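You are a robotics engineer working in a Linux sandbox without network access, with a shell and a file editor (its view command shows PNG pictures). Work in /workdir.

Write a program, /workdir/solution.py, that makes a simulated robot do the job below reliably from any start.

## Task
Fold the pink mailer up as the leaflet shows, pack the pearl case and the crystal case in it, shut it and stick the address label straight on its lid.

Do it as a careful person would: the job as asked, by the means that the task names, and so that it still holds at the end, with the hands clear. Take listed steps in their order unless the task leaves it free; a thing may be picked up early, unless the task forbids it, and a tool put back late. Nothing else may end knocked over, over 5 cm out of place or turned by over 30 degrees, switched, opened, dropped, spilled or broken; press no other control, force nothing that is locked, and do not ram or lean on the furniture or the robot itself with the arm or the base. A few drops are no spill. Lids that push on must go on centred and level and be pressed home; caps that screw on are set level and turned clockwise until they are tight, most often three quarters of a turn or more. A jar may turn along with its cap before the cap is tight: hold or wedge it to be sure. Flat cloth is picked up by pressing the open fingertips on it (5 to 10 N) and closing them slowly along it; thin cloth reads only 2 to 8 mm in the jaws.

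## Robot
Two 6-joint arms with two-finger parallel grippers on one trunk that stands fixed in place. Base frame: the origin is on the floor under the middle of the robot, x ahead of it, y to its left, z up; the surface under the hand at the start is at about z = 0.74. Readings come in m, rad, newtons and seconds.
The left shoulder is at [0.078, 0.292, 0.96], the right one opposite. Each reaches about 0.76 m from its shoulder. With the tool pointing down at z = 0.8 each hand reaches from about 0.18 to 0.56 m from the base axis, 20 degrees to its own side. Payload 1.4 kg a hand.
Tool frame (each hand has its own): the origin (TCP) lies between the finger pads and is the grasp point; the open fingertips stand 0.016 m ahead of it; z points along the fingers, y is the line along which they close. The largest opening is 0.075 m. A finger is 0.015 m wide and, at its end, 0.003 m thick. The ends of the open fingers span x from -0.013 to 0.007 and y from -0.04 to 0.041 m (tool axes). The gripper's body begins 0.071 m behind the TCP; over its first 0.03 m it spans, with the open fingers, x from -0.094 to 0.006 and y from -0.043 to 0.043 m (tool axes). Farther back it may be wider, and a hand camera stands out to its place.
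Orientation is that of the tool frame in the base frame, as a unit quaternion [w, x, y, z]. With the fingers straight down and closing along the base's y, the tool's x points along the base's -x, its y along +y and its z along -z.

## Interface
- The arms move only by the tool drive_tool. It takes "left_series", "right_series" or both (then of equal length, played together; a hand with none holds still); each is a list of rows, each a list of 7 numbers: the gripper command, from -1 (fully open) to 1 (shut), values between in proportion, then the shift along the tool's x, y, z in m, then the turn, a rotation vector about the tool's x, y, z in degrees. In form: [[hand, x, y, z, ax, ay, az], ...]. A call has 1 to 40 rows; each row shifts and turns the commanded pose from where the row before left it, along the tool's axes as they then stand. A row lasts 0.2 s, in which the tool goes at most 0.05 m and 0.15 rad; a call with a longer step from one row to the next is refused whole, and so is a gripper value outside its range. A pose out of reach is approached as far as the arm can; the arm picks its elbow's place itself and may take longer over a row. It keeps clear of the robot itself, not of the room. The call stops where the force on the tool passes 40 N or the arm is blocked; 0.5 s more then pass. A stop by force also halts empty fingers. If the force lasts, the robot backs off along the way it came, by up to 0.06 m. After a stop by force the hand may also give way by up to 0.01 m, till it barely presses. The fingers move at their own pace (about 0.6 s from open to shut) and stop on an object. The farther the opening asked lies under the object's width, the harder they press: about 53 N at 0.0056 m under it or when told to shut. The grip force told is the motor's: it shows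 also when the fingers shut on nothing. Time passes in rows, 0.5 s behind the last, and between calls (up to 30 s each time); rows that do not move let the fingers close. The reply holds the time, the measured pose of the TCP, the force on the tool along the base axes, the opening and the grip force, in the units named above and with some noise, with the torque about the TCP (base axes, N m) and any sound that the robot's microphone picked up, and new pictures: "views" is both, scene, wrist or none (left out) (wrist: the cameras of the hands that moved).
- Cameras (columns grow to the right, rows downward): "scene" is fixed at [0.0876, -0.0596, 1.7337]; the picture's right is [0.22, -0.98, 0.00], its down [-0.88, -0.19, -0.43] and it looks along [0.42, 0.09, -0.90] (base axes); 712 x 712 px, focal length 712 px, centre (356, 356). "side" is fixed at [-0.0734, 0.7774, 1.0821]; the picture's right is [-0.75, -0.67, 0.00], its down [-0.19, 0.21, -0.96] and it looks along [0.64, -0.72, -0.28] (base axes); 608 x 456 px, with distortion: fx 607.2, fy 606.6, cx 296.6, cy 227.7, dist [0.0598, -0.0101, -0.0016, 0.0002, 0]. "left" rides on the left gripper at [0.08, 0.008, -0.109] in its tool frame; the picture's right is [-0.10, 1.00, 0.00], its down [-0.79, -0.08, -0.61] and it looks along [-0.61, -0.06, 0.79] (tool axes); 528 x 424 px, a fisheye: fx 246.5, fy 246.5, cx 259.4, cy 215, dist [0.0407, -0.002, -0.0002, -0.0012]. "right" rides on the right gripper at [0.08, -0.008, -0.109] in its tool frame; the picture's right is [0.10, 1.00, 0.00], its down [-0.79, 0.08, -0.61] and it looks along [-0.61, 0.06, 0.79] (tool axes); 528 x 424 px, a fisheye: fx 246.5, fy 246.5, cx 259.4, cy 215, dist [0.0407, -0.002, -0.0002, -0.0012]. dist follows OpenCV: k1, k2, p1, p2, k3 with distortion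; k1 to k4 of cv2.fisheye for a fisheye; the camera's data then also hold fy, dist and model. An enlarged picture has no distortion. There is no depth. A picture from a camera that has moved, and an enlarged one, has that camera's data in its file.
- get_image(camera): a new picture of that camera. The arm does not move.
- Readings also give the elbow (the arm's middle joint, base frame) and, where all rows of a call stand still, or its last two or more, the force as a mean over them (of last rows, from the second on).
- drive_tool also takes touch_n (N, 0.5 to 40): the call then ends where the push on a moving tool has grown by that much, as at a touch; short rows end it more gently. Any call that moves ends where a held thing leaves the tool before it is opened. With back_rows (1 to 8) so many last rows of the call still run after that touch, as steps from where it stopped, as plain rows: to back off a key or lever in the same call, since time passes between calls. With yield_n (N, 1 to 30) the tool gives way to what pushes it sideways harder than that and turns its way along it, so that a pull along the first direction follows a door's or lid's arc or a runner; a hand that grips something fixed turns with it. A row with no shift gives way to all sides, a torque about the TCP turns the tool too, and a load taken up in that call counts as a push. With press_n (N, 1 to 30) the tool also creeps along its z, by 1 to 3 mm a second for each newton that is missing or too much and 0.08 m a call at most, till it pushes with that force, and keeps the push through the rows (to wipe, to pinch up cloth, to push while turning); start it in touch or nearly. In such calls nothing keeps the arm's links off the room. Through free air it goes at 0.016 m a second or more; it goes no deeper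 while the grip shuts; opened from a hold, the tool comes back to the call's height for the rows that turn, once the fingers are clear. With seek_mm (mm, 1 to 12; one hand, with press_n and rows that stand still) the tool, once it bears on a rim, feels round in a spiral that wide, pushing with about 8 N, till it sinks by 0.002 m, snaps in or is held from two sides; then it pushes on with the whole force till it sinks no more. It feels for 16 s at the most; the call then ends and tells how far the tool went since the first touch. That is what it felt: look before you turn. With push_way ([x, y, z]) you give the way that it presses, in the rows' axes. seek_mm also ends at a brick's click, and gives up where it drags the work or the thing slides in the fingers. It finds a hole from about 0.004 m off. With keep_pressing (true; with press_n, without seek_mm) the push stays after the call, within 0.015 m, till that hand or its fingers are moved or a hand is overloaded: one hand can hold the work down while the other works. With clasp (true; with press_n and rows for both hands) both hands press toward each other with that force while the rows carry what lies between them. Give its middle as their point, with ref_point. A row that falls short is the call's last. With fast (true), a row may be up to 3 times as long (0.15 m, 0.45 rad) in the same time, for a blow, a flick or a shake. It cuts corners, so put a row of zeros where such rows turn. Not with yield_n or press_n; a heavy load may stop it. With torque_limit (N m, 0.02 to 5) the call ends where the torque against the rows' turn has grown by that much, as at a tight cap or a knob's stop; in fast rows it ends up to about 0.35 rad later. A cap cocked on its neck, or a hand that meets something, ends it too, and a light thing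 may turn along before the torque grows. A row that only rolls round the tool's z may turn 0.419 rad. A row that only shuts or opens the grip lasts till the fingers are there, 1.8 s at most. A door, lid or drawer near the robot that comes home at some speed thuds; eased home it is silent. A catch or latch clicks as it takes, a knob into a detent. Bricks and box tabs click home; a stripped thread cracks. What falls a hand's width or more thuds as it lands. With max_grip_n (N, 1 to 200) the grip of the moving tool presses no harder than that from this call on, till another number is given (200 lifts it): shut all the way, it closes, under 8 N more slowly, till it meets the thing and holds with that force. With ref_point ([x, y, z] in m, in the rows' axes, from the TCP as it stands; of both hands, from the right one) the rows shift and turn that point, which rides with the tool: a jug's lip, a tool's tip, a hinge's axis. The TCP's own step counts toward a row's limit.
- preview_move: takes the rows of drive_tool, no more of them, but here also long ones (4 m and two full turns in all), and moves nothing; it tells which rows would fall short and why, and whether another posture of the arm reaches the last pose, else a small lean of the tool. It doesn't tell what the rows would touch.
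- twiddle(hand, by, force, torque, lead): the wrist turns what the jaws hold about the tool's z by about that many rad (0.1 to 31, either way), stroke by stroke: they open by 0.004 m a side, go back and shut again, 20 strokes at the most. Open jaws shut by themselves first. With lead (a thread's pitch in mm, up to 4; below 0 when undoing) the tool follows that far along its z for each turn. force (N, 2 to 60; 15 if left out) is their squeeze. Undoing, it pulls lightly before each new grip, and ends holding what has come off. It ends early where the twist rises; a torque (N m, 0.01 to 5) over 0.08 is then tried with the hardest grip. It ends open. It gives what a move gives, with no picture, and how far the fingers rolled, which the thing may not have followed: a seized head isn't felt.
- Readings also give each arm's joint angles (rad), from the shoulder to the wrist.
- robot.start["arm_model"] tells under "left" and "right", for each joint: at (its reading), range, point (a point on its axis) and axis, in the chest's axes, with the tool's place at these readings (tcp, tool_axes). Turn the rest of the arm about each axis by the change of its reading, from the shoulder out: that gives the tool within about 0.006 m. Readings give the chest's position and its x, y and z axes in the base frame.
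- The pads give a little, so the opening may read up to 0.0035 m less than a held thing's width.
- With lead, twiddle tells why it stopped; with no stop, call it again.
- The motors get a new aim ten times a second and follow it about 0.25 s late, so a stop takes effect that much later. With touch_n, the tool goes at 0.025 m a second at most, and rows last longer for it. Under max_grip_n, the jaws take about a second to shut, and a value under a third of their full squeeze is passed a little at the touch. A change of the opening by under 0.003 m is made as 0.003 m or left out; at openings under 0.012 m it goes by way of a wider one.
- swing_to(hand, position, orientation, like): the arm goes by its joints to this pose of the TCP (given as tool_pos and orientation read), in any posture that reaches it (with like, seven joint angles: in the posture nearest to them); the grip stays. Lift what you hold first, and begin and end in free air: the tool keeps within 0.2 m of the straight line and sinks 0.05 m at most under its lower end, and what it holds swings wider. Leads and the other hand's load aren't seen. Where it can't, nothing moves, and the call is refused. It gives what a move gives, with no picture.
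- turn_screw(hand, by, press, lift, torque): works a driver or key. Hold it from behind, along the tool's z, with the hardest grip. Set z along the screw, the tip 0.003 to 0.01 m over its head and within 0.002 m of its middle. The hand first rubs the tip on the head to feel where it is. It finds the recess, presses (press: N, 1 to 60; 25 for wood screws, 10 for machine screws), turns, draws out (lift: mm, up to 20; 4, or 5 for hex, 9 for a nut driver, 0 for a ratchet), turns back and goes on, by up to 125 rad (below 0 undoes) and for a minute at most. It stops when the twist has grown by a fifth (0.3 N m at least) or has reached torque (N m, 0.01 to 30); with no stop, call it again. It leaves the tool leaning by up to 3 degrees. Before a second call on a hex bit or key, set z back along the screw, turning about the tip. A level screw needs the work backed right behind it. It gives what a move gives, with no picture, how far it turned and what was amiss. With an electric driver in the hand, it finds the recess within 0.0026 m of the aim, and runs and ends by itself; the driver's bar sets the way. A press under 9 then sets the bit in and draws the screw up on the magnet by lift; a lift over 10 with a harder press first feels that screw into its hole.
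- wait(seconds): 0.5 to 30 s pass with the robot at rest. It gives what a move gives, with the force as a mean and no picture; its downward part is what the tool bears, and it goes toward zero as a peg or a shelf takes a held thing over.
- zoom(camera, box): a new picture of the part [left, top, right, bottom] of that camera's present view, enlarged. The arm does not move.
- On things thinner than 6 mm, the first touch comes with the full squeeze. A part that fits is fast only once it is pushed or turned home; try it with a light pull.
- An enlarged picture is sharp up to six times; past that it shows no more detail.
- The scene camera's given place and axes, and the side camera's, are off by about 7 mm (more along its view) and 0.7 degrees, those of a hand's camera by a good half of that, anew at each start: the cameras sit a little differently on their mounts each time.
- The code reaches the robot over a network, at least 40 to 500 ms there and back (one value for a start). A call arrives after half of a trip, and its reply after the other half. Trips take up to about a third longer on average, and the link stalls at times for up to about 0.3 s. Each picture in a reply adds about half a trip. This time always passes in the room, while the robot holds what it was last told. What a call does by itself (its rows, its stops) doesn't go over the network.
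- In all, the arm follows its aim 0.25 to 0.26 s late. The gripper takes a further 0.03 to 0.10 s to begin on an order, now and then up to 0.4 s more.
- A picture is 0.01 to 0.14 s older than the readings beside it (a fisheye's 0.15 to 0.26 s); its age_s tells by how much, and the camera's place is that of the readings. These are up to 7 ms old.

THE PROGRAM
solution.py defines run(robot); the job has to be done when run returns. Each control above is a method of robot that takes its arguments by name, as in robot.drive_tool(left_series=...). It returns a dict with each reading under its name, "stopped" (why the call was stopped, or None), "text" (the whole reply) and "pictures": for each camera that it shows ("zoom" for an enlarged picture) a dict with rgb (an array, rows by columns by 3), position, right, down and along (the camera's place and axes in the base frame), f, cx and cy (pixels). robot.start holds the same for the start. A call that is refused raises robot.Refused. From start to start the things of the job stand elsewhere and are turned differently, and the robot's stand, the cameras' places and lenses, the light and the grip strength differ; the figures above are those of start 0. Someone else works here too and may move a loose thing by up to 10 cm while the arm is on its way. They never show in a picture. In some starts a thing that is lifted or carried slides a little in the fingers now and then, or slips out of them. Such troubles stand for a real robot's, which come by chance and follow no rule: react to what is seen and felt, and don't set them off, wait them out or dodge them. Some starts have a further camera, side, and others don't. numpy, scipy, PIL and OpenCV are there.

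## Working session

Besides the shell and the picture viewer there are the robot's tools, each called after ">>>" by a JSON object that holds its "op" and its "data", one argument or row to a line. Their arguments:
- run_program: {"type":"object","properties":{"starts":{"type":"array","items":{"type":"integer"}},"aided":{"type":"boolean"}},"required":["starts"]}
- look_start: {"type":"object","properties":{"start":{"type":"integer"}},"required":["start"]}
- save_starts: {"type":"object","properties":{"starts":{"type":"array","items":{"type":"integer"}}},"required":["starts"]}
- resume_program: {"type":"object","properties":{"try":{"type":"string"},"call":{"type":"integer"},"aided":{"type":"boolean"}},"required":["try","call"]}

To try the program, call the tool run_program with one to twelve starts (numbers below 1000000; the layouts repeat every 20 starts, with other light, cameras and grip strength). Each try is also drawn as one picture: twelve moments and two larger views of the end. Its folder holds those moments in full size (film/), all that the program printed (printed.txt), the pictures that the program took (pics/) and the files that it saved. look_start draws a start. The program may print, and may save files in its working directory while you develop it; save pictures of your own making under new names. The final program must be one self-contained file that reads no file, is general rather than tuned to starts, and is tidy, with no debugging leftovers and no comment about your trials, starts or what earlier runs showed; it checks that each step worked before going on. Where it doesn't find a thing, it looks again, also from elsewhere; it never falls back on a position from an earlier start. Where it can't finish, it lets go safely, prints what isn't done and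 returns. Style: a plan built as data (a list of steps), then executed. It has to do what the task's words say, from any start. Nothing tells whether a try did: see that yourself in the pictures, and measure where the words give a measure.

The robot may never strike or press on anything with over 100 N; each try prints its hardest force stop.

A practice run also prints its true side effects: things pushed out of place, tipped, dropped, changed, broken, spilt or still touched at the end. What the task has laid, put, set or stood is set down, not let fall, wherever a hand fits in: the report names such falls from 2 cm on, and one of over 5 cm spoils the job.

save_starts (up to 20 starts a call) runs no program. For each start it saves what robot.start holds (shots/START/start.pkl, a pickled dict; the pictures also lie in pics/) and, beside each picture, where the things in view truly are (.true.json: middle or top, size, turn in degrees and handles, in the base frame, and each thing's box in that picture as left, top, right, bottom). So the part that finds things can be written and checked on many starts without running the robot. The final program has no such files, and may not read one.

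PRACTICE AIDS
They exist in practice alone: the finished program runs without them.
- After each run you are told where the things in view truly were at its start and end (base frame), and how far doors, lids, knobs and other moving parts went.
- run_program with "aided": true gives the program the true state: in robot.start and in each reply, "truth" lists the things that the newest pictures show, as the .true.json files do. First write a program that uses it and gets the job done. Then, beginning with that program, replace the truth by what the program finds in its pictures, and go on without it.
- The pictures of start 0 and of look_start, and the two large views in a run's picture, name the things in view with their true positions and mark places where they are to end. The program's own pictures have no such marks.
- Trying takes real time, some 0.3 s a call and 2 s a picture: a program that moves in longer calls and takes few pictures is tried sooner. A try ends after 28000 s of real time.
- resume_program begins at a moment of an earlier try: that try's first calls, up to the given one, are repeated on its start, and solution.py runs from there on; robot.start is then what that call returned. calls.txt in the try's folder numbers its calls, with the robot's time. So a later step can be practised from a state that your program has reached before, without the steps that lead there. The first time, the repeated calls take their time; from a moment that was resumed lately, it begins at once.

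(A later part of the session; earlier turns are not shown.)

```bash
cd /workdir/dev && sed -n 331,612p p_job.py; cat y_dev.py x_lock.py
```

```text
        self.tow(route[:reach[hand]])
        self.perform(release_front(hand))

    def tow(self, route):
        """Lead the mailer along the route with the hand that holds it."""
        (hand, grip), = self.busy.items()
        self.go(hand, [moved(grip._replace(push=FREE), pose) for pose in route] + [moved(grip, route[-1])], step=0.008, rest=2)
        self.poses['mailer'] = route[-1]

    def strokes(self, name, route, points, height):
        """For each hand, ways to bear on a thing's level top while it goes along the route: (steps that work, tips, axes)."""
        top = cKDTree(points[np.abs(points[:, 2] - height) < 0.003, :2])
        off = cKDTree(AROUND[top.query(AROUND)[0] > 0.007])
        raised = cKDTree(np.vstack([points[points[:, 2] > height + 0.004], UP]))
        spots = top.data[np.unique((top.data / 0.025).round(), axis=0, return_index=True)[1]]
        way = [np.c_[spots, np.full(len(spots), height)]]
        for a, b in zip(route, route[1:]):
            way.append(way[-1] + (in_room(b, way[-1]) - in_room(a, way[-1])) @ placed(b)[1] * (1 / FOLLOWING - 1))
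        tips, (origins, turns) = in_room(route, way), placed(route)
        gone = np.linalg.norm(tips - tips[0], axis=-1)
        footing = np.minimum(off.query(np.array(way)[..., :2])[0] - 0.014 - 0.1 * gone, 0.12 - gone)
        strokes = {hand: [] for hand in HANDS}
        for hand, (body, tilt, lean) in product(set(HANDS) - set(self.carried), BEARINGS):
            axes = stance(SIGN[hand] * body, tilt, SIGN[hand] * lean)
            ends = tips + 0.005 * np.sin(np.radians(tilt)) * UP
            balls = (hull(ends, axes, 0.014) - origins[:, None, None]) @ turns[:, None]
            rooms = [self.leeway(hand, ends + over * UP, np.broadcast_to(axes, ends.shape + (3,)), 0.014, self.blocks(name).values())
                     for over in (0, 0.07)] + [footing, (raised.query(balls, distance_upper_bound=0.06)[0] - BALLS).min(-1) - 0.004]
            steps = np.cumprod(np.min(rooms, 0) > 0, 0).sum(0)
            strokes[hand] += [(count, ends[:, i], axes) for i, count in enumerate(steps) if count > 2]
        return strokes

    def drag(self, name, route, points, height):
        """Slide a thing along the first part of the route under the fingertips: of both hands if they can, for one cannot turn it."""
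        strokes = self.strokes(name, route, points, height)
        teams = [(0.01 * one[0], {hand: one}) for hand in HANDS for one in strokes[hand]]
        teams += [(min(a[0], b[0]) + 25 * min(np.linalg.norm(a[1][0] - b[1][0]), 0.24), {'left': a, 'right': b})
                  for a in strokes['left'] for b in strokes['right'] if a[1][0, 1] > b[1][0, 1] + 0.09]
        for _, team in sorted(teams, key=lambda team: -team[0]):
            count = min(steps for steps, _, _ in team.values())
            poses = {hand: (tips[:count], np.array([axes] * count), 0.014) for hand, (_, tips, axes) in team.items()}
            if len(team) == 1 or apart(self.rig.arms, poses).min() > APART:
                break
        else:
            raise Trouble(f'no hand can slide the {name}')
        log('  drag', name, count, 'of', len(route), [(h, t[0].round(2), a[0][:, 0].round(1)) for h, (t, a, _) in poses.items()])

        def over(hand, i, height, force=0, pull=0, rows=1):
            tips, axes, gap = poses[hand]
            return Aim(tips[i] + height * UP, axes[i], gap, push(pull * unit(tips[i] - tips[i - 1]) - force * UP), rows)

        for hand in team:
            self.swing(hand, over(hand, 0, 0.07))
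        self.busy.update(dict.fromkeys(team))
        self.play({h: [over(h, 0, 0.005), over(h, 0, 0, rows=2), over(h, 0, 0, 5.5)] for h in team}, rest=1)
        self.play({h: [over(h, i, 0, 5.5, 3.3) for i in range(1, count)] for h in team}, step=0.012, rest=2)
        self.poses[name] = route[count - 1]
        self.play({h: [over(h, -1, 0, 3), over(h, -1, 0), over(h, -1, 0.07)] for h in team})
        for hand in team:
            self.leave(hand, [])

    # ------------------------------------------------------------ moving the cases

    def ways_to_take(self, name, candidates):
        """Those of the grips by which the case can be taken, each with its leeway."""
        pose, blocks, card = self.poses[name][None], self.blocks(name).values(), self.card()
        rated = [(self.slack(rehearse(take(name, grip, 2)), pose, blocks, card)[0], grip) for grip in candidates]
        return [(min(room, AMPLE), grip) for room, grip in rated if room > 0]

    def carry(self, name, grip, goal, floor=0):
        """Take a case to the goal, or back to where it was if it cannot be set down there."""
        start = self.poses[name]
        try:
            self.perform(take(name, grip), name)
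            self.poses[name] = goal
            self.perform(put(name, grip, floor), name)
        except Trouble:
            if grip.hand in self.carried and self.holds(grip.hand, grip.width / 1000):
                self.poses[name] = start
                self.play({grip.hand: [Aim(np.r_[self.rig.aim[grip.hand].tip[:2], TABLE + CARRY / 1000], push=FREE)]})
                self.perform(put(name, grip), name)
            self.carried.clear()
            raise

    def stow(self, names, swept):
        """Set one of these cases down well away from the swept points, where it will be easy to pack."""
        self.locate(*names)
        away = cKDTree(swept[swept[:, 2] < TABLE + 0.06, :2]).query(SPOTS[:, :2])[0]
        for name in names:
            blocks, free = self.blocks(name).values(), self.bare(name)
            merit = np.minimum(away, 0.14) - 0.15 * np.linalg.norm(SPOTS[:, :2] - self.poses[name][:2], axis=1)
            spots = SPOTS[np.argsort(-np.where((free > 0.055) & (away > 0.055), merit, -1))[:30]]
            goals = (spots[:, None] + np.arange(0, 180, 20)[:, None] * UP).reshape(-1, 3)
            handy = np.max([self.slack(rehearse(take(name, grip)), goals, blocks) for grip in grips(name, [PACKING_LEAN])], 0)
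            for _, grip in sorted(self.ways_to_take(name, grips(name, (20, 35, 5, 50, -15), True)), key=lambda way: -way[0]):
                both = np.concatenate([goals, goals + 180 * UP])
                room = np.minimum(self.slack(rehearse(put(name, grip)), both, blocks), np.tile(handy, 2))
                if room.max() > 0.005:
                    goal = both[np.argmax(np.minimum(room, AMPLE) - 0.0003 * np.tile(np.arange(len(goals)) // 9, 2))]
                    log('  stow', name, self.poses[name].round(3), grip, goal.round(3))
                    return self.carry(name, grip, goal)
        self.fetch(names[0])

    def bare(self, name):
        """How much bare table there is round each spot, if this case is not counted."""
        places = SPOTS + TABLE * UP
        return np.min([on_map(self.room.top, places), self.room.clearance(places), from_blocks(self.blocks(name).values(), places) - 0.02], 0)

    def fetch(self, name):
        """Slide a case that no hand can take to the nearest spot where one can."""
        start, blocks, card = self.poses[name], self.blocks(name).values(), self.card()
        goals = SPOTS[(self.bare(name) > 0.045) & (card.query(SPOTS + TABLE * UP)[0] > 0.05)] + start * UP
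        room = np.max([self.slack(rehearse(take(name, grip, 2)), goals, blocks, card) for grip in grips(name, (35, 5))], 0)
        goal = goals[np.argmax(np.minimum(room, AMPLE) - 0.15 * np.linalg.norm(goals - start, axis=1))]
        length, width, height = CASES[name]
        top = AROUND[(np.abs(AROUND) < [length / 2, width / 2]).all(1)]
        self.drag(name, np.linspace(start, goal, 12), np.c_[top, np.full(len(top), height)], height)


# ---------------------------------------------------------------- the steps; each one checks that it has worked

def measure(job):
    job.poses['mailer'] = calibrate(job.rig)


def survey(job):
    views = job.locate('label', *CASES, least=3)
    job.room = Room(views, job.poses['mailer'], Block(feeder_pose(job.poses['label']), FEEDER))
    job.look()


def bend(job, wanted, moves, *arguments):
    """Make the moves unless the creases are at the wanted angles already: {crease: (least, usual, most)}."""
    def amiss():
        return [name for name, (least, _, most) in wanted.items() if not least <= job.angles[name] <= most]

    job.working = list(wanted)
    if amiss():
        job.make_room(moves(job, *arguments))
        job.perform(moves(job, *arguments))
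        job.look({name: usual for name, (_, usual, _) in wanted.items()})
    for name in amiss():
        raise Trouble(f'the {name} stands at {job.angles[name]:.0f} degrees')


def lock(job, hand, moves):
    """Roll a side wall over and lock it."""
    job.working = ['back'] + [f'{hand} {name}' for name in ('outer', 'top', 'inner')]
    if job.kept or not latched(job, hand):
        job.make_room(moves(job))
        job.perform(moves(job))
    job.look(dict.fromkeys(job.working, 89.7))
    job.expect(min(job.angles[name] for name in job.working) > 80, f'the {hand} wall has not locked')


def pack(job, name, place):
    """Take a case and set it down on the tray's floor, `place` mm right of the middle."""
    def in_tray(grip):
        return np.r_[in_room(job.poses['mailer'], [(place / 1000, 0.004, 0)])[0, :2], job.poses['mailer'][2] + 90 - grip.body]

    for _ in range(5):
        job.locate(name)
        corners = in_room(job.poses[name], [(x, y, 0) for x in (-0.5, 0.5) for y in (-0.5, 0.5)] * np.array(CASES[name]))
        if from_blocks([Block(job.poses['mailer'], TRAY_FLOOR, -0.01)], corners).max() < 0:
            return job.packed.add(name)
        job.make_room([go('left', *[aim((place, 4, z), pointing(0, PACKING_LEAN, 180), 55) for z in (7, CARRY)])])
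        ways = [(min(room, job.slack(rehearse(put(name, grip, 1.6)), in_tray(grip)[None])[0]), grip)
                for room, grip in job.ways_to_take(name, grips(name, [PACKING_LEAN]))]
        room, grip = max(ways, default=(0, None))
        log('  pack', name, room, grip)
        if room > 0:
            job.carry(name, grip, in_tray(grip), 1.6)
        else:
            job.stow([name], job.card().data)
        job.look()
    raise Trouble(f'the {name} is not in the mailer')


def peel_label(job):
    job.locate('label')
    job.room.feeder = Block(feeder_pose(job.poses['label']), np.subtract(FEEDER, 0.014))     # now the fingers have to come close to it
    for pinch in PINCHES:
        if job.slack(rehearse(peel(pinch)), job.poses['label'][None])[0] > 0 and job.rating(rehearse(stick(pinch)), STATIONS).max() > 0.005:
            break
    else:
        raise Trouble('no hand can reach the label')
    log('  pinch', pinch)
    job.pinch = pinch
    job.make_room(stick(pinch))
    job.perform(peel(pinch), 'label')
    job.busy.clear()
    job.withdraw(pinch.hand)
    views = [job.rig.see(name) for name in (pinch.hand, *job.rig.fixed)]
    share = borne_out(views, label_edges(views, job.poses['label'], FEEDER[2]), OF_LABEL, 0.002)
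    log('  note left on feeder', round(share, 2))
    if share > 0.5:
        job.carried.clear()
        raise Trouble('the label is still on its feeder')


def label_on_lid(job):
    """Where on the lid the label lies (mm)."""
    views, (origin, axes) = job.look(), placed(job.poses['mailer'])
    pose, share = fit_label(views, np.r_[(origin + axes @ np.r_[LABEL_AT, 0] / 1000)[:2], job.poses['mailer'][2]], LID_TOP / 1000)
    log_case(job, views, 'label', (pose, share))
    if share < 0.4:
        raise Trouble('the label is not on the lid')
    return 1000 * (axes.T @ (placed(pose)[0] - origin))[:2]


def stick_label(job):
    if job.carried:
        job.make_room(stick(job.pinch))
        job.perform(stick(job.pinch))
    label_on_lid(job)


def smooth_label(job):
    middle = label_on_lid(job)
    job.make_room(smooth('left', middle))
    job.perform(smooth('left', middle))
    label_on_lid(job)


# ---------------------------------------------------------------- the plan

PLAN = [('measure the arms against the mailer', measure),
        ('look round', survey),
        *[(f'loosen the {h} inner wall', bend, {f'{h} inner': (13, 19, 180)}, flip, h, f'{h} inner', 0, 0, 42) for h in HANDS],
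        *[step for h in HANDS for step in (
            (f'lift the {h} back ear', bend, {f'{h} back ear': (6.5, 10, 180)}, flip, h, f'{h} back ear', 72, 0, 33),
            (f'fold the {h} back ear', bend, {f'{h} back ear': (88, 98, 125)}, sweep, h, f'{h} back ear', 74, 0, 25, 0, 163,
             (-SIDE[h] * 45, -20), pointing(0, 15, SIDE[h] * 90), 1.2))],
        ('lift the front wall', bend, {'front': (11, 18, 180)}, flip, 'left', 'front', -70, -90, 35),
        ('raise the front wall', bend, {'front': (81, 89, 98)}, sweep, 'left', 'front', -66, -90, 1, 75, 159, (55, 0), pointing(0, 32, -90), 3.5),
        *[(f'fold the {h} front ear', bend, {f'{h} front ear': (86, 98, 135)}, fold_front_ear, h) for h in HANDS[::-1]],
        ('lift the back wall', bend, {'back': (24, 35, 95)}, lift_back),
        ('lock the left side wall', lock, 'left', lock_left),
        ('lock the right side wall', lock, 'right', lock_right),
        ('pack the crystal case', pack, 'crystal case', 30),
        ('pack the pearl case', pack, 'pearl case', -30),
        *[(f'fold the {h} wing', bend, {f'{h} wing': (83, 91, 100)}, fold_wing, h) for h in HANDS[::-1]],
        ('fold the tuck flap', bend, {'tuck': (52, 62, 130)}, fold_tuck),
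        ('shut the lid', bend, {'lid': (85, 90, 95)}, shut),
        ('peel the label off its feeder', peel_label),
        ('lay the label on the lid', stick_label),
        ('press the label on', smooth_label)]
TRIES = 5


def attempt(job, step, *arguments):
    """Carry a step out, afresh after each trouble. Returns the last trouble, or None if the step is done."""
    job.working, job.rig.barred = [], {hand: [] for hand in HANDS}
    for count in range(TRIES):
        try:
            if count and job.room:
                job.recover()
                job.look({name: job.angles[name] for name in job.working})
            return step(job, *arguments)
        except Trouble as trouble:
            log('  TROUBLE', trouble)
            last = trouble
    return last


def let_go(job):
    """Leave everything lying, with the hands clear."""
    job.kept = None
    job.recover()
    if job.carried:
        job.perform(put_back(job.pinch), 'label')


def run(robot):
    job = Job(robot)
    for done, (name, *step) in enumerate(PLAN):
        trouble = attempt(job, *step)
        if trouble:
            print(f'Could not {name}: {trouble}. Not done: ' + '; '.join(name for name, *_ in PLAN[done:]) + '.')
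            attempt(job, let_go)
            return
    print('The mailer is folded, packed, shut and labelled.')

# ================================================================ dev harness
import pickle, os, traceback, sys, base64, zlib, time
np.set_printoptions(precision=4,suppress=True,linewidth=220)
_LOG=[None]; _P=[None]; DRY=globals().get('DRY'); VERB=[1]
def log(*a):
    if _LOG[0] is None: _LOG[0]=open('log.txt','a')
    print(f'[{_P[0].n if _P[0] else 0}]',*a,file=_LOG[0],flush=True)
def pname(n): return n.replace('pink mailer ','').replace(' wall top',' top').replace(' wall','').replace('lid wing','wing').replace(' flap','').replace('pink ','')
class Proxy:
    def __init__(s,r,n=0): s.r=r; s.n=n; s.start=r.start; s.Refused=r.Refused; s.T={}; s.seen={}; s.eat(r.start)
    def eat(s,rep):
        for t in rep.get('truth',[]): s.T[pname(t['name'])]=t; s.seen[pname(t['name'])]=s.n
    def __getattr__(s,k):
        f=getattr(s.r,k)
        def g(**kw):
            s.n+=1; rep=f(**kw); s.eat(rep)
            extra=[l for l in rep['text'].split('\n') if l and not l.startswith(('left_','right_','time','chest','left joints','right joints','stops so far'))]
            if k=='drive_tool' and (extra or rep['stopped']): log('  !!',str(extra)[:200])
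            return rep
        return g
def short(n): return ''.join(w[0] for w in n.split()) if n!='tuck' else 'tk'
def tpose(n): t=_P[0].T[n]; return np.array([*t['centre'][:2],t['yaw']],float)
def tang(since): return {n:t['now'] for n,t in _P[0].T.items() if 'now' in t and _P[0].seen[n]>=since}
def fa(A): return ' '.join(f'{short(n)}={a:.0f}' for n,a in sorted(A.items()) if abs(a)>1.5)
def both(job,tag=''):
    if 'mailer' not in job.poses: return
    o,a=placed(job.poses['mailer']); m=_P[0].T.get('mailer'); out=[]; f=lambda v,n=0:','.join(f'{x:.{n}f}' for x in v)
    for h in [h for h in job.busy if job.busy[h]]:
        p,R=job.rig.where(h); out.append(f"{h[0].upper()} {f(a.T@(p-o)*1000)} e {f(a.T@(p-job.rig.aim[h].tip)*1000)} F {f(a.T@job.rig.force(h),1)} g{job.rig.gap(h)*1000:.0f}")
    ap=apart(job.rig.arms,{h:job.rig.aim[h][:3] for h in HANDS})
    log('    .',tag,' | '.join(out),f'apart {ap*1000:.0f}' if ap<0.03 else '','|',m and f"box {f(a.T@(np.array(m['centre'])-o)*1000)} {wrap(m['yaw']-job.poses['mailer'][2]):.0f} t{m['tilt']}",fa({n:a for n,a in tang(_P[0].n-1).items() if abs(a-SHOWN.get(n,0))>1.5 and not SHOWN.update({n:a})}))
_go=Job.go; SHOWN={}
def go_(s,h,aims,**k):
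    try: _go(s,h,aims,**k)
    finally: both(s,h[0])
Job.go=go_
_see=Rig.see
def see_(s,name,*a,**k):
    v=_see(s,name,*a,**k)
    if v: v.call=_P[0].n; v.name=name
    return v
Rig.see=see_
def meta(v): return {k:x for k,x in v.__dict__.items() if k in('position','axes','focal','centre','model','dist','size','call','name')}
def record(kind,job,views,**more):
    A=tang(min([v.call for v in views]+[_P[0].n]))
    pickle.dump(dict(kind=kind,views=[meta(v) for v in views],pose=job.poses['mailer'],angles=dict(job.angles),tangles=A,truth={n:t for n,t in _P[0].T.items() if 'now' not in t},busy=list(job.busy),step=STEP[0],**more),open('looks.pkl','ab')); return A
def terr(n,p,per=360):
    n={'label':'address label'}.get(n,n)
    if n not in _P[0].T or p is None: return '?'
    e=p-tpose(n); return f'{e[0]*1000:.0f},{e[1]*1000:.0f},{wrap(e[2],per):.1f}'
def log_look(s,views,bent,pose,A,q):
    T=record('look',s,views,bent=bent); d=pose-s.poses['mailer']
    log('  look',f'{pose[0]*1000:.0f},{pose[1]*1000:.0f},{pose[2]:.0f} d{d[0]*1000:.0f},{d[1]*1000:.0f},{d[2]:.0f} e{terr("mailer",pose)} q{q:.2f}',' '.join(f"{short(n)}={A[n]:.0f}"+(f"/{T[n]:.0f}" if abs(A[n]-T.get(n,A[n]))>2.5 else '') for n in A if n in bent or abs(A[n]-T.get(n,A[n]))>4 or abs(A[n]-s.angles[n])>6))
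def log_glance(s,h,name,view,shift,q):
    record('glance',s,[view],name=name,at=s.poses[name],tip=s.rig.aim[h].tip)
    log('  g'+h[0].upper(),','.join(f'{x:.1f}' for x in placed(s.poses[name])[1].T@shift*1000),f'q{q:.2f}')
def log_locate(s,views,name,pose,q):
    record('locate',s,views,name=name); log('  at',name[:5],f'n{len(views)} e{terr(name,pose,360 if name=="label" else 180)} q{q:.2f}')
def log_case(s,views,name,fit):
    record('case',s,views,name=name,at=fit[0]); o,a=placed(s.poses['mailer']); p=a.T@(placed(fit[0])[0]-o)*1000
    log('  in',name[:5],f'{p[0]:.0f},{p[1]:.0f},{wrap(fit[0][2]-s.poses["mailer"][2],180):.1f} e{terr(name,fit[0],180)} q{fit[1]:.2f}')
def log_way(h,room,best):
    if room.min()<min(0.002,room[0]-0.002,room[-1]-0.002): log('  note way',h[0],f'{room.min()*1000:.0f} at {room.argmin()}/{len(room)} ends {room[0]*1000:.0f} {room[-1]*1000:.0f} b{best}')
def dump(job,i):
    r=job.rig.robot; job.rig.robot=None
    d=job.__dict__|{'pinch':job.pinch and tuple(job.pinch),'busy':{h:tuple(a) for h,a in job.busy.items()},'room':job.room and {k:(tuple(v) if k=='feeder' else (v*1000).clip(-120,120).round().astype(np.int8)) for k,v in job.room.__dict__.items()},'rig':job.rig.__dict__|{'barred':0,'arms':{h:a.__dict__ for h,a in job.rig.arms.items()},'aim':{h:tuple(a) for h,a in job.rig.aim.items()},'lenses':{k:{a:b for a,b in v.__dict__.items() if a!='colours'}|{'rgb':None} for k,v in job.rig.lenses.items()}}}
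    pickle.dump((d,i,r.n,r.T),open(f'ck_{i:02d}.pkl','wb')); job.rig.robot=r
def make(cls,d): o=cls.__new__(cls); o.__dict__.update(d); return o
def restore(d,robot):
    job=make(Job,d);  job.kept=d.get('kept','left' if d['busy'] else None); job.pinch=job.pinch and Pinch(*job.pinch); job.rig=make(Rig,d['rig']|{'barred':{h:[] for h in HANDS}}); job.rig.arms={h:make(Arm,{'shoulder':a['foot']}|a) for h,a in d['rig']['arms'].items()}; job.rig.robot=robot
    job.rig.aim={h:Aim(*a) for h,a in job.rig.aim.items()}; job.busy={h:Aim(*a) for h,a in job.busy.items()}; job.rig.lenses={k:make(View,v) for k,v in job.rig.lenses.items()}
    job.room=d['room'] and make(Room,{k:(Block(*v) if k=='feeder' else v/1000.) for k,v in d['room'].items()}); return job
STEP=[0]
def run(robot):
    first=0
    if RESUME:
        d,first,n,T=pickle.loads(zlib.decompress(base64.b64decode(RESUME))); _P[0]=robot=Proxy(robot,n); robot.seen=dict.fromkeys(T,0)|robot.seen; robot.T=T|robot.T; job=restore(d,robot)
    else:
        _P[0]=robot=Proxy(robot); job=Job(robot)
    try:
        for i,(name,fn,*args) in enumerate(PLAN):
            if i<first: continue
            if i>=STOP: break
            STEP[0]=i; log('=== step',i,name,f'cpu {time.process_time():.0f}'); ok=not attempt(job,fn,*args)
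            if not ok: log('GIVEN UP'); attempt(job,let_go); return
            dump(job,i+1)
        log('END OK')
    except Exception:
        t=traceback.format_exc().split('\n'); log('Traceback',' < '.join(l.strip()[18:].split(', ',1)[-1] for l in t[::-1] if l.startswith('  File'))[:190],t[-2])

_both=both
def both(job,tag=''):
    A=tang(0); s='left' if STEP[0]==13 else 'right'
    if STEP[0] not in (13,14) or A[s+' outer']<80: return _both(job,tag)
    o,a=placed(job.poses['mailer']); m=_P[0].T['mailer']; f=lambda v,n=0:','.join(f'{x:.{n}f}' for x in v)
    p,R=job.rig.where(s)
    log('   .',f"{f(a.T@(p-o)*1000,1)} e {f(a.T@(p-job.rig.aim[s].tip)*1000,1)} r {f(np.degrees(a.T@rotvec(R@job.rig.aim[s].axes.T)),1)} F {f(a.T@job.rig.force(s))} g{job.rig.gap(s)*1000:.0f} box {f(a.T@(np.array(m['centre'])-o)*1000,1)} {wrap(m['yaw']-job.poses['mailer'][2]):.1f}",
        f"o {A[s+' outer']:.1f} t {A[s+' top']:.1f} i {A[s+' inner']:.1f} sum {A[s+' top']+A[s+' inner']:.1f} ears {A[s+' front ear']:.1f} {A[s+' back ear']:.1f} f {A['front']:.1f} b {A['back']:.1f}")
```

```bash
cd /workdir/dev && ./snap c; ./bld x_lock.py && (./dry 1 8 & ./dry 17 18; wait); cat sm lg seg
```

```text
built 127377
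17 2:30,0,-90r14 3:30,0,-90r14 5:32,0,-90r14 10:32,0,-78r12 11:32,0,-102r13 12:32,0,-90r14 13:36,-2,-90r14 14:37,10,-90r14 Fp 19:37,0,-90r14 P443,1,35,0r 53s ok
18 3:31,0,-90r10 Sp 3:31,0,-90r14 7:31,0,-96r14 8:34,0,-90r14 13:38,0,-90r11 24s Traceback line 2470, in both < line 2411, in go_ < line 2100, in tow < line 2088, in shift < line 2079, in make_room < line 2243, in lock < line 2352, in attempt < line 2460, in run KeyError: 'left outer'
1 2:34,-4,-96r14 Sp 2:31,0,-90r14 4:30,0,-90r14 5:31,0,-84r14 8:34,0,-90r10 Sc 8:34,0,-90r14 13:38,0,-90r14 P423,1,35,0r 23:37,0,-90r14 52s ok
8 3:34,0,-90r14 4:33,2,-90r14 6:30,0,-90r14 7:32,0,-90r14 10:35,0,-90r14 P380,1,35,0r 21:40,0,-90r14 23:37,0,-90r14 38s ok
#!/usr/bin/env python3
"""sm RUN.. [-from N]: very short log"""
import sys,glob,re
a=sys.argv[1:]; frm=0
if '-from' in a: frm=int(a[-1]); a=a[:-2]
for r in a:
  for d in sorted(glob.glob(f'/workdir/runs/{r}*')):
    out=[]; st=0; last=''; prev=None
    for l in open(d+'/log.txt'):
        m=re.match(r'\[(\d+)\] +(.*)',l.rstrip())
        if not m: continue
        n,t=m.groups(); o=None
        if t.startswith('=== step'): st=int(t.split()[2]); o=f'#{st}'; 
        elif t.startswith('drag'): o='d' if 'mailer' in t else 'F'
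        elif t.startswith('stow'): o='S'+t[5]
        elif t.startswith('TROUBLE'): o=f'T[{n}:'+t[8:].replace('the ','').replace(' stands at','').replace(' degrees','')[:60]+']'
        elif t.startswith('!!'):
            if 'held thing left' in t and st in(12,13,14,17,18,19,20): continue
            o='click'*t.count('click') if 'heard: click' in t else f'![{n}:'+re.sub(r'[\[\]\']|stopped in |the |; commanded.*','',t[3:])[:60]+']'
            key=re.sub(r'\d','',o)
            if key==prev: continue
        elif t.startswith('look'):
            w=t.split(); q=float(w[4][1:]); dd=[abs(int(x)) for x in w[2][1:].split(',')]
            if q<0.7 or max(dd[:2])>30: o=f'L[{n}:{w[2]} {w[4]}]'
        elif re.match('g[LR] ',t):
            w=t.split(); v=[abs(float(x)) for x in w[1].split(',')]
            if max(v)>4.5 or float(w[2][1:])<0.55: o=f'{w[0]}[{n}:{w[1]} {w[2]}]'
        elif t.startswith(('in ','Traceback','END','GIVEN','pinch','note')): o='{'+t[:230]+'}'
        elif t.startswith('at ') and float(t.split('q')[-1])<0.7: o='{'+t+'}'
        if o and st>=frm: out.append(o); prev=re.sub(r'\d','',o)
    s=' '.join(out); s=re.sub(r'(#\d+ (d )*)+(?=#)',lambda m:'d'*m[0].count('d')+' ' if 'd' in m[0] else '',s)
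    print(d.split('/')[-1],s,f'[{n} calls]')
#!/bin/bash
# lg [RUN] : print log of newest (or named) run
d=$( [ -n "$1" ] && ls -d /workdir/runs/$1* | head -1 || ls -dt /workdir/runs/* | head -1); echo $d; cut -c1-${W:-230} $d/log.txt
#!/bin/bash
# seg RUN FROM TO : log lines between two calls
awk -F'[][]' -v a=$2 -v b=$3 '$2>=a && $2<=b' /workdir/runs/$1*/log.txt | sed 's/\]  */] /' | cut -c1-${W:-200}
```

```bash
cd /workdir/dev && sed -i "s/or A\[s+' outer'\]<80/or A.get(s+' outer',0)<80/" x_lock.py && ./bld x_lock.py
```

```text
built 127383
```

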